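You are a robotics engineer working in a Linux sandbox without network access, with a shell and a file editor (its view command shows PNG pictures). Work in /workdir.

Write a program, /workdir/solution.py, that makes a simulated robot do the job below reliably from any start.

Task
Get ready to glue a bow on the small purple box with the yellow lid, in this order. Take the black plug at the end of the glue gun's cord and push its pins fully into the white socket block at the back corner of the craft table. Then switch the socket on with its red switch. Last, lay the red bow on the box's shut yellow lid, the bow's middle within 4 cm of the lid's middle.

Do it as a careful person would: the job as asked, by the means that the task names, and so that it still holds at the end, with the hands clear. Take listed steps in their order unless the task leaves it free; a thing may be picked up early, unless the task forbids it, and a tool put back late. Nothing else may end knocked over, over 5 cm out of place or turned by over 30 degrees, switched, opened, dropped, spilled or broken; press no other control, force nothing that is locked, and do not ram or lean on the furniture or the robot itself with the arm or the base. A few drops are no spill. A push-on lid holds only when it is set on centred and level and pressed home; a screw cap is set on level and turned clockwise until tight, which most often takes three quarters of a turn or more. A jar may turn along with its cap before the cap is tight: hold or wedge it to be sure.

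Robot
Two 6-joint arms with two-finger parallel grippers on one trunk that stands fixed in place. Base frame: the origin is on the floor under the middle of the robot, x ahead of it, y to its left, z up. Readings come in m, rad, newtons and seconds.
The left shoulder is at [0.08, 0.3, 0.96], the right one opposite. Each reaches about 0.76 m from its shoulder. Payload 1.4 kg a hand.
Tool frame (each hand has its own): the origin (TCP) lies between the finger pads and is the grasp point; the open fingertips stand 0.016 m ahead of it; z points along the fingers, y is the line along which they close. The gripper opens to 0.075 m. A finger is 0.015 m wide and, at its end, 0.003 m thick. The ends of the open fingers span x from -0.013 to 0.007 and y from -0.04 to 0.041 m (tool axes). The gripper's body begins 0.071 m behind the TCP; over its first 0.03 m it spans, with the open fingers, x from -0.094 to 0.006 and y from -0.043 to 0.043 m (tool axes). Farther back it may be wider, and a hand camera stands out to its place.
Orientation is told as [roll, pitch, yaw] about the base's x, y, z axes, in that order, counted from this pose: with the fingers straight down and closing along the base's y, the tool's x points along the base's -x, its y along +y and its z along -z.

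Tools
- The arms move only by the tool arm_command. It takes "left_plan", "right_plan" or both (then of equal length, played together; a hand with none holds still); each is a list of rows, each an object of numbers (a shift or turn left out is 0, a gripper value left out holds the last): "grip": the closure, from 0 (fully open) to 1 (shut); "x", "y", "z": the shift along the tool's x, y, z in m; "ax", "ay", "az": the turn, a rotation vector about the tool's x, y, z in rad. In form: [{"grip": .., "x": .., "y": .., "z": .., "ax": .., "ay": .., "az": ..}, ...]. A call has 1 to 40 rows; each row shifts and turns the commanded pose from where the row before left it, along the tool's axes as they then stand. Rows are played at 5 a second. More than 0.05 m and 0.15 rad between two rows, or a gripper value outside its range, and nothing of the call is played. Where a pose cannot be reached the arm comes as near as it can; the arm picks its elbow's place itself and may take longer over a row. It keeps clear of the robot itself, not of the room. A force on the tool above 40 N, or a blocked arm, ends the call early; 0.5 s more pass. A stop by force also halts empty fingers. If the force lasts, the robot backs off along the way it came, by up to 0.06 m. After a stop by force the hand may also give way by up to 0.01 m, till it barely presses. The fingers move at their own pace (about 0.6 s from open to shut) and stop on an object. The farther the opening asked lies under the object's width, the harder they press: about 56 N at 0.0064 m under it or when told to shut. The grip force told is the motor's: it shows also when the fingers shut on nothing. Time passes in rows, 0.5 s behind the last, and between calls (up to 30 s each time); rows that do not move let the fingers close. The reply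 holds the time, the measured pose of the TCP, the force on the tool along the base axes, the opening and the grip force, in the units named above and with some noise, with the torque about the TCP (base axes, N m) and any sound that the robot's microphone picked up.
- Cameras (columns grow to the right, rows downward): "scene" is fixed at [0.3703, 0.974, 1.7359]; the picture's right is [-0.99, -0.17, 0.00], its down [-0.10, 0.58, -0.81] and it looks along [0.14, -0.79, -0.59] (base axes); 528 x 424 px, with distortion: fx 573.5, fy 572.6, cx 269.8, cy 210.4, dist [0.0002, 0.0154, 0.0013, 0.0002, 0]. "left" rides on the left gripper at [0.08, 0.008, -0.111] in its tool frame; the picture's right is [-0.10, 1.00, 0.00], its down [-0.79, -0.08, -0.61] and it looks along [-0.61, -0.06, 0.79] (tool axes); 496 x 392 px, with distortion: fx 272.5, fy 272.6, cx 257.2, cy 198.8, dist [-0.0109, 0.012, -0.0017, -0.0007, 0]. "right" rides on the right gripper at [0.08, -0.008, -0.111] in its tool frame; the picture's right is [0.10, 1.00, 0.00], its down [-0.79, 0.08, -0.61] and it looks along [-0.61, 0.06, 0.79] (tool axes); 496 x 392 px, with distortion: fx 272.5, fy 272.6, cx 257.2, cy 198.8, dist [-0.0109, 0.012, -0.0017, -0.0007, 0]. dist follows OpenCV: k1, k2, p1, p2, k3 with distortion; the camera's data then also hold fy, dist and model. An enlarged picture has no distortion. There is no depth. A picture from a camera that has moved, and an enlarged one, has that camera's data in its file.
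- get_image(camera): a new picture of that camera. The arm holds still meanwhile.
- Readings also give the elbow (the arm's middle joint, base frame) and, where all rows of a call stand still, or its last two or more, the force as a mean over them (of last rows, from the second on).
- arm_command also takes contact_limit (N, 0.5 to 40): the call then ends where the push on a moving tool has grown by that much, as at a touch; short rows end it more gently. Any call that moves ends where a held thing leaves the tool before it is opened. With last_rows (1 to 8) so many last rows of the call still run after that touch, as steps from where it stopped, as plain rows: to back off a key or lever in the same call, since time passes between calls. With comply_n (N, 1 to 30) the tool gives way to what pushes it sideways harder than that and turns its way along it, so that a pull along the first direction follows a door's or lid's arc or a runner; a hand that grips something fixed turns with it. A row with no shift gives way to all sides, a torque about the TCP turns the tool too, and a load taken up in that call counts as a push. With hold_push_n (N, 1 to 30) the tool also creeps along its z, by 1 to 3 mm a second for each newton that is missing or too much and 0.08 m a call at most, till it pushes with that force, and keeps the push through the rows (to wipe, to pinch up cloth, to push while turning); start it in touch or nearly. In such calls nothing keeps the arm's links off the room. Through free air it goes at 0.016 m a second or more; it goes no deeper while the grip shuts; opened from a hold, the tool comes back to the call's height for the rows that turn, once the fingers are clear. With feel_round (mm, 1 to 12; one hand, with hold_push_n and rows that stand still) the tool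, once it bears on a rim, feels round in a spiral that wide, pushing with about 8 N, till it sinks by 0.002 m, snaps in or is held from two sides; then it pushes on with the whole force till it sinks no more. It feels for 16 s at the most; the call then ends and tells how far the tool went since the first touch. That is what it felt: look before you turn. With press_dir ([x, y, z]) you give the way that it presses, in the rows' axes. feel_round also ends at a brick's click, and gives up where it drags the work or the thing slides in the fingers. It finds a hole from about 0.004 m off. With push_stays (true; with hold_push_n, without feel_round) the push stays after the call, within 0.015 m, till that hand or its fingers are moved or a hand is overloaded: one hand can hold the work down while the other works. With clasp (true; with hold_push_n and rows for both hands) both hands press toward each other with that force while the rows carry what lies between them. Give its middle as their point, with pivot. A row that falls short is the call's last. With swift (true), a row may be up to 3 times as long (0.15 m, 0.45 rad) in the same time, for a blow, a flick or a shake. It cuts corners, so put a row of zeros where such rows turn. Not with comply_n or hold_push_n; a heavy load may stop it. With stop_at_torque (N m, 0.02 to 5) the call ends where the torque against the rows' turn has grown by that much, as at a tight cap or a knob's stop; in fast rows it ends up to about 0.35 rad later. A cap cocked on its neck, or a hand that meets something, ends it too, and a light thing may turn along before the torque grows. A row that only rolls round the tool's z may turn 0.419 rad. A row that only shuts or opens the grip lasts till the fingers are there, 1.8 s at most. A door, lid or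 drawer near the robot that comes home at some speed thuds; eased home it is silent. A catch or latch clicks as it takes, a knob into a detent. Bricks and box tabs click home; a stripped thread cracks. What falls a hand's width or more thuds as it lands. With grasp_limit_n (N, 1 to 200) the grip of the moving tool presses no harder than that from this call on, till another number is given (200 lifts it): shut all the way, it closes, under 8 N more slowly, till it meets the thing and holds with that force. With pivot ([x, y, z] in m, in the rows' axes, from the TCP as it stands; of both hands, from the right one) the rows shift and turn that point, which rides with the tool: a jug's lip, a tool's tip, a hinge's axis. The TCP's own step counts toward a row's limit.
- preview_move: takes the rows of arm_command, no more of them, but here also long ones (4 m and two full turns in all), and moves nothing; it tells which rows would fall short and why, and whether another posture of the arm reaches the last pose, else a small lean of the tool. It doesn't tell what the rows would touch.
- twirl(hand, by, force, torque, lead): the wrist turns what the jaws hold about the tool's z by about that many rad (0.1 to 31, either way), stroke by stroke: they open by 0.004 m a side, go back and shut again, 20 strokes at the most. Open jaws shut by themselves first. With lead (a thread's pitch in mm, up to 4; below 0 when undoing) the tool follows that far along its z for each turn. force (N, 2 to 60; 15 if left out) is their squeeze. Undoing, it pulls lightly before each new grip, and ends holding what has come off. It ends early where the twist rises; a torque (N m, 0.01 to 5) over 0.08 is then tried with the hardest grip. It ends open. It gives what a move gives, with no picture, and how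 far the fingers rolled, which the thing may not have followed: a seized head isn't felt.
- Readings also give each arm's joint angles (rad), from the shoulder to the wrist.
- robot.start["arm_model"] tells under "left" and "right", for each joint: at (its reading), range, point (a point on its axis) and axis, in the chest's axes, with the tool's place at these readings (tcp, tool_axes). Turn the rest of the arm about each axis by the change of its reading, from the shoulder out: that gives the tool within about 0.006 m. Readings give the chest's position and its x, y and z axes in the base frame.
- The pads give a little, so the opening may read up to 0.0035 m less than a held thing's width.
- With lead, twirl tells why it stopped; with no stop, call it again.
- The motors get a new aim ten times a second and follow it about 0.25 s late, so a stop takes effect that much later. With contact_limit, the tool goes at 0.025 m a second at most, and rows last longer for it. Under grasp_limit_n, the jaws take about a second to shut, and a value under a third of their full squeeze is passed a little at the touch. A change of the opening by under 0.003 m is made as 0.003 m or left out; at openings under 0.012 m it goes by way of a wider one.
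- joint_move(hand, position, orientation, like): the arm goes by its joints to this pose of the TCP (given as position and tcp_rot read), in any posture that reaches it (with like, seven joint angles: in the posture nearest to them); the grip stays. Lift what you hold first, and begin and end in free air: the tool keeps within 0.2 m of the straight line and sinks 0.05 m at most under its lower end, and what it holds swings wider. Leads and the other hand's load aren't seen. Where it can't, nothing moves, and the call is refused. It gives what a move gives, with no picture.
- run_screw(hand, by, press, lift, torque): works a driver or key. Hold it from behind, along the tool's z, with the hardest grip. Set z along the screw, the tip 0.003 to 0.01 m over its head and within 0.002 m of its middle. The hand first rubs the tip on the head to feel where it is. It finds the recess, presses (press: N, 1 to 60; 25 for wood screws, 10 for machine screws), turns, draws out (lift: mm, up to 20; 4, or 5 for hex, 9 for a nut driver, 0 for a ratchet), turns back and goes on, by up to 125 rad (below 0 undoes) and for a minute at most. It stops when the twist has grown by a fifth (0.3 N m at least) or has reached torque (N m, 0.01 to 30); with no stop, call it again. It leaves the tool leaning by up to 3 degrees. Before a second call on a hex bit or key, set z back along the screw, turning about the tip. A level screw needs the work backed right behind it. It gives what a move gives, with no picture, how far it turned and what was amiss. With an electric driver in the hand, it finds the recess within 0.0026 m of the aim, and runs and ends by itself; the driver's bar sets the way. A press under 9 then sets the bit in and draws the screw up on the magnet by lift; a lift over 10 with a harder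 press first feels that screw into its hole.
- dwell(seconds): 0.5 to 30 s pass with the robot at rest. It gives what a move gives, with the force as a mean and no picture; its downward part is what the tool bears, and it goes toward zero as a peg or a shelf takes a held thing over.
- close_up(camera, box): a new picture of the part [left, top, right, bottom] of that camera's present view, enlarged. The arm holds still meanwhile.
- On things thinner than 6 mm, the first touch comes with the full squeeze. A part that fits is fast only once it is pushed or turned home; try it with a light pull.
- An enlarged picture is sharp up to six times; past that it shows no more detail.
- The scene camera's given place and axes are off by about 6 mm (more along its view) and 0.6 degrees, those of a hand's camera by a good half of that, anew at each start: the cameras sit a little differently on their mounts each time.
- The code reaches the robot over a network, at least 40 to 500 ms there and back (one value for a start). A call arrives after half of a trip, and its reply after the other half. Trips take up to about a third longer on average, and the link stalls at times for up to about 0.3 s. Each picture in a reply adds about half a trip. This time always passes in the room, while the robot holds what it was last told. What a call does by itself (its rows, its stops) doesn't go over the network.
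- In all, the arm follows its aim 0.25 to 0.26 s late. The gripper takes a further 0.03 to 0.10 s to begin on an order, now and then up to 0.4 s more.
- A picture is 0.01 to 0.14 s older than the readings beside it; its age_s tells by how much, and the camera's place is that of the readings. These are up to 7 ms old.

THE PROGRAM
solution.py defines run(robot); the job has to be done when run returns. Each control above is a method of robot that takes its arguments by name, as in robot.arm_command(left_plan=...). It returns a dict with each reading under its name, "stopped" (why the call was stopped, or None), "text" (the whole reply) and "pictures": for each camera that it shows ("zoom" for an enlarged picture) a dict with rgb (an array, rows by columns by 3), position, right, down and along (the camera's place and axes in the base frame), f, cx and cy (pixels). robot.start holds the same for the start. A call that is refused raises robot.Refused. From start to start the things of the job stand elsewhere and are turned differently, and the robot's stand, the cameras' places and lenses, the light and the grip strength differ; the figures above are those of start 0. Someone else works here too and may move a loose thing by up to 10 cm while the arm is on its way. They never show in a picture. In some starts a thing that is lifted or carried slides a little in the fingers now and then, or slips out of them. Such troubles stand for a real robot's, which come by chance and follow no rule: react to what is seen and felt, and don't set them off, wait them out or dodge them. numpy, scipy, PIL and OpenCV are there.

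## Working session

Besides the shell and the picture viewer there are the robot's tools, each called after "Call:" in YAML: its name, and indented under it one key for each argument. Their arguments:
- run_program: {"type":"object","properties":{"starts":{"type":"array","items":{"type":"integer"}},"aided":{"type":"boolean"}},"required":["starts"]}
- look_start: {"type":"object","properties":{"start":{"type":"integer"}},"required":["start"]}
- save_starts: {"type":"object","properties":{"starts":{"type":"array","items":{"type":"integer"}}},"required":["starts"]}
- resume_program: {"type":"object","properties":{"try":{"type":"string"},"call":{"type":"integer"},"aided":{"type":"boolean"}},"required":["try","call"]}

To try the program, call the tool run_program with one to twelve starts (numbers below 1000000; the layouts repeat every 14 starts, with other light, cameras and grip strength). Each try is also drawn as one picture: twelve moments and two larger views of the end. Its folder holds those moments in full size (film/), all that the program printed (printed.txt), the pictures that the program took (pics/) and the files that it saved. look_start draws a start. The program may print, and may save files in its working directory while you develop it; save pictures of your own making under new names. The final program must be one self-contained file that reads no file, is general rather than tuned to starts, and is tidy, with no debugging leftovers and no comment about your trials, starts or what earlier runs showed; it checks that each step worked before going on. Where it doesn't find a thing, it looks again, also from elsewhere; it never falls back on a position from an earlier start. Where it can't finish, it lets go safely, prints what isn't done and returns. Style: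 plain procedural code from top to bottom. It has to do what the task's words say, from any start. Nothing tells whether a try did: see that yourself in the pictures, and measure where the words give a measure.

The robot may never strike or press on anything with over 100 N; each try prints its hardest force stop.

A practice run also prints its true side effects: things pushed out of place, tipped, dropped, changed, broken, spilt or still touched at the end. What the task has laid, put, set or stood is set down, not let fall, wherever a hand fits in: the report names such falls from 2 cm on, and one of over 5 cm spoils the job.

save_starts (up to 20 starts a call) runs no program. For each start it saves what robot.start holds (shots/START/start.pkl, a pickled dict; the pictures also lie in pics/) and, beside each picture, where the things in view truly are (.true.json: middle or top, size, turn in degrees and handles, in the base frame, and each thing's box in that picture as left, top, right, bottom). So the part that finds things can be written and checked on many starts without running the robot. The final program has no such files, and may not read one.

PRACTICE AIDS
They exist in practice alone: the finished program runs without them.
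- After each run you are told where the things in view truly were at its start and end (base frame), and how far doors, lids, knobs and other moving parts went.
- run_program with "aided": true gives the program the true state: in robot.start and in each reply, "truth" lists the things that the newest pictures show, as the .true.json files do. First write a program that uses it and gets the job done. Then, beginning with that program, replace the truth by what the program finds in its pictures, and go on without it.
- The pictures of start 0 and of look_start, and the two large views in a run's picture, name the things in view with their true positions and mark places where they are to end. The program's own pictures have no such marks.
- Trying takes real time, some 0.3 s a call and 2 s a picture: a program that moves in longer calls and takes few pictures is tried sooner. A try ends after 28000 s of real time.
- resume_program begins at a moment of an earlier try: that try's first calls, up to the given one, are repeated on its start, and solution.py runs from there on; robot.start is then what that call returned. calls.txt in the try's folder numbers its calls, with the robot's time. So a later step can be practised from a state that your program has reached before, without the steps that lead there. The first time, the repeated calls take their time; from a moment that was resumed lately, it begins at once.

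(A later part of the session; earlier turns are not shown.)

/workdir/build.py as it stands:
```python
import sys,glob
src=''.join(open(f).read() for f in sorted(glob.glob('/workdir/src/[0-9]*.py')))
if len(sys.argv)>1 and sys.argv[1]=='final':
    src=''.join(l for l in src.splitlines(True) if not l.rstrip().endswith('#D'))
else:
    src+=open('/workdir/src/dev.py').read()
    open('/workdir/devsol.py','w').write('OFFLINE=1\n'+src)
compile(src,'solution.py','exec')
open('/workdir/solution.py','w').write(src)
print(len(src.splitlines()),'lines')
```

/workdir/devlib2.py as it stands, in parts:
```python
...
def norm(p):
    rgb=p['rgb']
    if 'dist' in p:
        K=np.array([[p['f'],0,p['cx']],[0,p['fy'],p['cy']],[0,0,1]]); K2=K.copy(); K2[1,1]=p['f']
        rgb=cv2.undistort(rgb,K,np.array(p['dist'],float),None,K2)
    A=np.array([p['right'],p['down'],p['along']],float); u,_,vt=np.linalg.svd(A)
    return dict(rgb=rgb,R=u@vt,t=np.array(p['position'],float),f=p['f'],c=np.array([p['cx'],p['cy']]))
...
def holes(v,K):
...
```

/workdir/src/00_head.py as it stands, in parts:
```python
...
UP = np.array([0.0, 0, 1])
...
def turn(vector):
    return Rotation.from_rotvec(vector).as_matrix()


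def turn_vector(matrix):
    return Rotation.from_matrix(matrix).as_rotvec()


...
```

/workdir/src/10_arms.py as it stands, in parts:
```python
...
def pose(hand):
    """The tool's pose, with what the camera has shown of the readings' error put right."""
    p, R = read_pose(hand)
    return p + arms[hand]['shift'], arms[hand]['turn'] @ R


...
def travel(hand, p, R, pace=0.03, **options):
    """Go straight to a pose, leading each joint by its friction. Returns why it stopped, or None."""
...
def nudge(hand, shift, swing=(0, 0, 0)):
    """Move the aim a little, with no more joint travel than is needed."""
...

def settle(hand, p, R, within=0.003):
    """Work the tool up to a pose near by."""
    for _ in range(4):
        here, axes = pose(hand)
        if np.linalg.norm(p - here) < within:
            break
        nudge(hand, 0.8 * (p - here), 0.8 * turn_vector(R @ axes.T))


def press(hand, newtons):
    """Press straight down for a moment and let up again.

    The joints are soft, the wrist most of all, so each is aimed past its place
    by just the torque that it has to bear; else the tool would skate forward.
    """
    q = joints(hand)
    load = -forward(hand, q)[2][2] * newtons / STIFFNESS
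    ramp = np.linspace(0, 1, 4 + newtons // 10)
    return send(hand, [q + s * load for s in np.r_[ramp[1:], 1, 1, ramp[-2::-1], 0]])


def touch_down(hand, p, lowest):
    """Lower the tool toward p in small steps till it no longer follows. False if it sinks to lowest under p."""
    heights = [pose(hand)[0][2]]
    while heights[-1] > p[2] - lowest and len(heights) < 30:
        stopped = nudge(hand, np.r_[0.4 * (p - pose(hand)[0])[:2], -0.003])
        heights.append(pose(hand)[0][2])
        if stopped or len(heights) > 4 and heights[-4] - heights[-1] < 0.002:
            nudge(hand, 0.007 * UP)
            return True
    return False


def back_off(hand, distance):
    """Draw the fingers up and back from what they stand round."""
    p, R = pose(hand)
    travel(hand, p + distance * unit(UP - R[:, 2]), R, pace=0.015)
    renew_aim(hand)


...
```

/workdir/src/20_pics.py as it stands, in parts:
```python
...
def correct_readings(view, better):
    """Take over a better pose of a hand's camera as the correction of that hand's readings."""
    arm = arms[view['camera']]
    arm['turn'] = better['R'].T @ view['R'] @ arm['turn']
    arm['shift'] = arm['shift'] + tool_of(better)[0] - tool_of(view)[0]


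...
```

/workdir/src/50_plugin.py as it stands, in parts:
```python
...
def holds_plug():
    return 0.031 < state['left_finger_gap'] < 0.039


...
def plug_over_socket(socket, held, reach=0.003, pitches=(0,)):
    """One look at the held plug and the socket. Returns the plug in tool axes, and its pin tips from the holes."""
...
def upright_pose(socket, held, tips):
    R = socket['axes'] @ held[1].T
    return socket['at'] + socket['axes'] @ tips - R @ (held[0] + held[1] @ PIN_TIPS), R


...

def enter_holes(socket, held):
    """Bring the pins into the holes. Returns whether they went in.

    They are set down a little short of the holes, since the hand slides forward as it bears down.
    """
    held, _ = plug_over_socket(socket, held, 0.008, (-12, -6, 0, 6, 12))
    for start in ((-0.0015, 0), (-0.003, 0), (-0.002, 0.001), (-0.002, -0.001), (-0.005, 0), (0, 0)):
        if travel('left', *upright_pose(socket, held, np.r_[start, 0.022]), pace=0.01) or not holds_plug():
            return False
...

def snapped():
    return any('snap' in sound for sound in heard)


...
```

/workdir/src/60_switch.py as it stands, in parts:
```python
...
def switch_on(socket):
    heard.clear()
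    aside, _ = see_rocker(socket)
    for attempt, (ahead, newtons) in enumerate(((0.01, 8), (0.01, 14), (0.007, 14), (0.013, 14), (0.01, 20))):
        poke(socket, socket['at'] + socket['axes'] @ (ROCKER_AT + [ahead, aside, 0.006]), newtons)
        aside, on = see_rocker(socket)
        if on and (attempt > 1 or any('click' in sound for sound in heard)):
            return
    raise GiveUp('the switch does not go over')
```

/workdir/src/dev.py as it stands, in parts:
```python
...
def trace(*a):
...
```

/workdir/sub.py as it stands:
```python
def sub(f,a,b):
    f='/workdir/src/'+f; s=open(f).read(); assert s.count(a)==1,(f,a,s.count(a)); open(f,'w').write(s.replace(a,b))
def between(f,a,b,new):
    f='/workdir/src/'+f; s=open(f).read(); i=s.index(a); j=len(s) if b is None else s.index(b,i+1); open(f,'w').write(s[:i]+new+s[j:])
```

```bash
cd /workdir && for s in 3 7; do grep -E "bow|touched|gap|laid|stop|lid |  red" runs/015_start$s/trace.txt | grep -v see_lid | cut -c1-190 | tail -42; echo; done
```

```text
#92 lid {'at': array([ 0.3816, -0.4623,  0.951 ]), 'heading': 126} [-0.1 1.2 0.8] [0.0 0.0 -6.2]
#92 see_bow 0 [0.426, -0.208, 0.825] 95.0 0 [0.82, 0.831]
#92 laid None False
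#96   red [0.428 -0.209 0.827] 0.055 0.021 9.780 95.827
#96 see_bow 1 [0.426, -0.208, 0.825] 95.0 0 [0.82, 0.831]
#99   red [0.428 -0.207 0.827] 0.055 0.022 10.250 95.644
#99 see_bow 1 [0.426, -0.208, 0.825] 95.0 0 [0.82, 0.831]
#99 bow grasp -264.356 0 15
#104   red [0.430 -0.210 0.827] 0.055 0.019 9.250 95.824
#104 see_bow 1 [0.426, -0.208, 0.825] 95.0 0 [0.82, 0.831]
#104 bow error [-0.3 -1.2 -68.8]
#106   red [0.475 -0.254 0.827] 0.025 0.010 2.440 -172.424
#106 see_bow 0 [0.474, -0.273, 0.825] 97.0 0 [0.82, 0.831]
#112 fit_lid 71 [14.0 20.0 17.0 20.0] [-0.038 0.142 -0.001] [-1.0 2.8 0.1]
#112 lid {'at': array([ 0.3812, -0.4628,  0.951 ]), 'heading': 126} [-0.2 1.4 0.8] [0.0 0.0 -6.3]
#112 see_bow 0 [0.474, -0.273, 0.825] 97.0 0 [0.82, 0.831]
#112 laid None False
#114   red [0.479 -0.270 0.827] 0.061 0.020 11.120 96.690
#114 see_bow 1 [0.474, -0.273, 0.825] 97.0 0 [0.82, 0.831]
#117   red [0.476 -0.274 0.827] 0.054 0.022 10.140 98.429
#117 see_bow 1 [0.474, -0.273, 0.825] 97.0 0 [0.82, 0.831]
#117 bow grasp -81.571 0 15
#122   red [0.475 -0.268 0.827] 0.056 0.019 9.340 97.502
#122 see_bow 1 [0.474, -0.273, 0.825] 97.0 0 [0.82, 0.831]
#122 bow error [-2.3 6.9 -68.4]
#124   red [0.474 -0.265 0.827] 0.056 0.019 9.230 97.422
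#124 see_bow 1 [0.474, -0.273, 0.825] 97.0 0 [0.82, 0.831]
#124 bow error [-1.6 5.6 -28.9]
#136 touched [0.475 -0.264 0.816] [0.474 -0.265 0.827]
#137   red [0.474 -0.266 0.827] 0.060 0.019 10.070 98.100
#137 see_bow 1 [0.474, -0.273, 0.825] 97.0 0 [0.82, 0.831]
#137 bow error [-0.5 -1.5 0.0]
#138 gap 0.019 15.300
#141 fit_lid 52 [6.0 14.0 15.0 17.0] [-0.579 0.750 -0.019] [2.6 1.4 1.0]
#141 lid {'at': array([ 0.3785, -0.4645,  0.951 ]), 'heading': 126} [-0.8 2.1 0.8] [0.0 0.0 -2.2]
#143 fit_lid 41 [3.0 10.0 14.0 14.0] [0.9 1.3 0.3] [0.6 -1.8 5.3]
#143 lid {'at': array([ 0.3771, -0.4602,  0.951 ]), 'heading': 126} [0.2 3.4 1.1] [0.000 0.000 0.214]
#156 fit_lid 71 [14.0 20.0 18.0 19.0] [-0.1 -1.8 -0.6] [-3.0 1.9 -8.7]
#156 lid {'at': array([ 0.3816, -0.4605,  0.951 ]), 'heading': 126} [0.0 1.6 0.6] [0.0 0.0 -4.8]
#156   red [0.383 -0.466 0.958] 0.060 0.019 9.510 149.225
#156 see_bow 1 [0.386, -0.458, 0.956] 150.0 0 [0.951, 0.962]
#156 laid [1.5 -5.1 7.0] True

#87 see_bow 0 [0.426, -0.27, 0.825] -45.0 0 [0.82, 0.831]
#87 laid None False
#89   red [0.410 -0.273 0.827] 0.059 0.021 10.970 134.051
#89 see_bow 1 [0.426, -0.27, 0.825] -45.0 0 [0.82, 0.831]
#92   red [0.425 -0.275 0.827] 0.058 0.021 10.840 132.663
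#92 see_bow 1 [0.426, -0.27, 0.825] -45.0 0 [0.82, 0.831]
#92 bow grasp -47.337 0 15
#97   red [0.387 -0.330 0.827] 0.021 0.013 2.540 -172.708
#97 see_bow 0 [0.404, -0.344, 0.825] -48.0 0 [0.82, 0.831]
#103 fit_lid 80 [20.0 20.0 20.0 20.0] [-0.204 -0.068 0.024] [-4.1 0.6 -0.6]
#103 lid {'at': array([ 0.624 , -0.4365,  0.951 ]), 'heading': 96} [-0.6 -0.8 -2.8] [0.0 0.0 11.2]
#103 see_bow 0 [0.404, -0.344, 0.825] -48.0 0 [0.82, 0.831]
#103 laid None False
#105   red [0.387 -0.348 0.827] 0.059 0.021 11.120 131.235
#105 see_bow 1 [0.404, -0.344, 0.825] -48.0 0 [0.82, 0.831]
#108   red [0.403 -0.348 0.827] 0.059 0.021 11.040 130.286
#108 see_bow 1 [0.404, -0.344, 0.825] -48.0 0 [0.82, 0.831]
#108 bow grasp -49.714 0 15
#113   red [0.403 -0.346 0.827] 0.060 0.021 10.650 130.258
#113 see_bow 1 [0.404, -0.344, 0.825] -48.0 0 [0.82, 0.831]
#113 bow error [2.7 3.6 -66.0]
#115   red [0.403 -0.346 0.827] 0.061 0.021 11.060 130.242
#115 see_bow 1 [0.404, -0.344, 0.825] -48.0 0 [0.82, 0.831]
#115 bow error [4.4 0.7 -30.2]
#121 touched [0.398 -0.347 0.831] [0.403 -0.346 0.827]
#122   red [0.396 -0.339 0.827] 0.056 0.019 9.310 130.303
#122 see_bow 1 [0.404, -0.344, 0.825] -48.0 0 [0.82, 0.831]
#122 bow error [-2.3 7.9 -0.0]
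#135 touched [0.397 -0.338 0.820] [0.396 -0.339 0.827]
#136   red [0.395 -0.338 0.827] 0.057 0.019 9.180 130.395
#136 see_bow 1 [0.404, -0.344, 0.825] -48.0 0 [0.82, 0.831]
#136 bow error [-2.6 0.2 0.0]
#137 gap 0.021 10.200
#140 fit_lid 70 [15.0 20.0 15.0 20.0] [-0.3 -0.5 2.4] [-23.7 9.5 7.0]
#140 lid {'at': array([ 0.6242, -0.4341,  0.951 ]), 'heading': 99} [-0.9 -1.4 -0.3] [0.0 0.0 8.8]
#142 fit_lid 47 [0.0 20.0 11.0 16.0] [0.3 -0.3 -2.5] [5.7 -3.2 -1.8]
#142 lid {'at': array([ 0.6215, -0.4321,  0.951 ]), 'heading': 96} [-0.6 -1.7 -2.8] [0.0 0.0 7.2]
#153 fit_lid 80 [20.0 20.0 20.0 20.0] [-0.223 0.661 -0.111] [-3.0 2.1 4.1]
#153 lid {'at': array([ 0.6237, -0.4376,  0.951 ]), 'heading': 96} [-0.8 -1.0 -2.9] [0.0 0.0 9.9]
#153   red [0.629 -0.448 0.958] 0.061 0.019 9.610 142.987
#153 see_bow 1 [0.63, -0.44, 0.956] -34.0 0 [0.951, 0.962]
#153 laid [5.2 -9.9 7.0] True
```

```bash
cd /workdir && for s in 2 3 4 5 7; do echo == $s; grep -E "rocker|poke|heard" runs/015_start$s/trace.txt | cut -c1-190 ; done; grep -c . runs/015_start5/calls.txt; sed -n 1,5p runs/015_start5/calls.txt
```

```text
== 2
#61    text: ['heard: snap']
#68 rocker [-18.4 25.7 -16.3 5.4] raised 6.423 [0.63, 0.282, 0.803] -10.9
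#77    text: ['heard: click']
#81 poke [3.3 0.0 -3.6]
#85 rocker [-13.1 21.6 -13.6 8.1] raised -1.052 [0.63, 0.282, 0.803] 11.0
== 3
#61    text: ['heard: snap']
#68 rocker [-15.3 29.2 -9.5 12.3] raised 6.667 [0.63, 0.282, 0.803] -11.0
#78    text: ['heard: click']
#82 poke [4.6 -0.1 -2.1]
#86 rocker [-11.8 22.7 -8.9 12.7] raised -1.270 [0.63, 0.282, 0.803] 11.0
== 4
#69    text: ['heard: snap']
#76 rocker [-19.0 29.5 -13.0 9.0] raised 7.480 [0.68, 0.332, 0.803] -11.0
#85    text: ['heard: click']
#89 poke [5.1 -0.0 -2.9]
#93 rocker [-14.0 21.5 -9.5 12.5] raised -0.340 [0.68, 0.332, 0.803] 11.0
== 5
#58    text: ['heard: snap']
#65 rocker [-16.1 28.3 -9.7 12.1] raised 6.668 [0.63, 0.282, 0.803] -11.0
#75 poke [0.349 -0.528 -0.675]
#79 rocker [-15.4 29.2 -8.9 13.0] raised 6.820 [0.63, 0.282, 0.803] -11.0
#89 poke [-2.1 -0.0 -1.1]
#93 rocker [-15.0 29.6 -10.0 12.0] raised 6.893 [0.63, 0.282, 0.803] -11.0
#103 poke [-0.6 -0.2 -1.4]
#107 rocker [-15.4 29.2 -10.2 11.7] raised 6.803 [0.63, 0.282, 0.803] -11.0
#117 poke [-0.229 0.530 -0.175]
#118    text: ['heard: click']
#121 rocker [-12.0 22.6 -10.0 11.6] raised -1.206 [0.63, 0.282, 0.803] 11.0
== 7
#58    text: ['heard: snap']
#65 rocker [-23.7 26.0 -10.5 11.3] raised 7.403 [0.68, 0.332, 0.803] -11.0
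#73    text: ['heard: click']
#77 poke [3.1 0.8 -3.6]
#81 rocker [-17.4 17.7 -10.3 11.8] raised -0.537 [0.68, 0.332, 0.803] 11.0
169
1 1.4 s arm_command
2 3.2 s arm_command
3 5.8 s arm_command
4 7.0 s joint_move
5 8.6 s arm_command
```

```bash
cd /workdir && cat > /tmp/e.py <<'EOF'
from sub import *
sub('20_pics.py',"""    arm['turn'] = better['R'].T @ view['R'] @ arm['turn']
""","""    arm['turn'] = turn(turn_vector(better['R'].T @ view['R'] @ arm['turn']))
""")
between('10_arms.py','def settle(','def press(','')
between('10_arms.py','def touch_down(','def back_off(','''def touch_down(hand, p, lowest):
    """Lower the tool toward p in small steps till it no longer follows. False if it sinks to lowest under p.

    The aim has to go some centimetres on, or the joints' friction would pass for a touch.
    """
    heights = [pose(hand)[0][2]]
    while heights[-1] > p[2] - lowest and len(heights) < 30:
        stopped = nudge(hand, np.r_[0.3 * (p - pose(hand)[0])[:2], -0.004])
        heights.append(pose(hand)[0][2])
        if stopped or len(heights) > 6 and heights[-7] - heights[-1] < 0.003:
            trace('down', (np.array(heights) - p[2]) * 1000)  #D
            nudge(hand, 0.016 * UP * (not stopped))
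            return True
    return False


''')
between('50_plugin.py','def enter_holes(','def snapped(','''def lower_pins(socket, held, aim):
    """From just above, set the pins down at aim (from the holes) and work them in. Returns whether they went in."""
    held, tips = plug_over_socket(socket, held, 0.008, (-12, -6, 0, 6, 12))
    steps_on_face = 0
    for _ in range(25):
        error = aim - tips[:2]
        swing = 0.5 * turn_vector(socket['axes'] @ (pose('left')[1] @ held[1]).T)
        if tips[2] > 0.002:
            ready = abs(error[0]) < 0.002 and abs(error[1]) < 0.0008
            step = [0.6 * error[0], 0.6 * error[1], -0.005 if tips[2] > 0.011 else -0.003 * (ready or tips[2] > 0.007)]
        else:
            step, swing = [-tips[0] * (0.3 if tips[0] < 0 else 1), 0.6 * error[1], -0.0025], 0 * swing
            steps_on_face += 1
        if nudge('left', socket['axes'] @ step, swing) or not holds_plug():
            return False
        held, tips = plug_over_socket(socket, held)
        if tips[2] < -0.003 and np.linalg.norm(tips[:2]) < 0.004:
            press('left', 16)
            held, tips = plug_over_socket(socket, held)
            if tips[2] < -0.006 and np.linalg.norm(tips[:2]) < 0.004:
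                return True
        if steps_on_face > 7 or steps_on_face and np.linalg.norm(tips[:2]) > 0.009:
            return False
    return False


def enter_holes(socket, held):
    """Bring the pins into the holes. Returns whether they went in.

    They are set down a little short of the holes, since the hand slides forward as it bears down.
    """
    for aim in np.array([(-1.5, 0), (-3, 0), (-1.5, 0), (-2, 1), (-2, -1), (-5, 0), (0, 0), (-2, 0)]) / 1000:
        held, tips = plug_over_socket(socket, held, 0.008, (-12, -6, 0, 6, 12))
        if tips[2] < 0.01:
            p, R = pose('left')
            travel('left', p + (0.015 - tips[2]) * UP, R, pace=0.01)
        if travel('left', *upright_pose(socket, held, np.r_[aim, 0.022]), pace=0.01) or not holds_plug():
            return False
        if lower_pins(socket, held, aim):
            return True
    return False


''')
sub('60_switch.py',"((0.01, 8), (0.01, 14), (0.007, 14), (0.013, 14), (0.01, 20))","((0.014, 8), (0.018, 12), (0.011, 14), (0.021, 14), (0.014, 20))")
EOF
python3 /tmp/e.py 2>&1 || PYTHONPATH=. python3 /tmp/e.py; python3 build.py
```

```text
1275 lines
```

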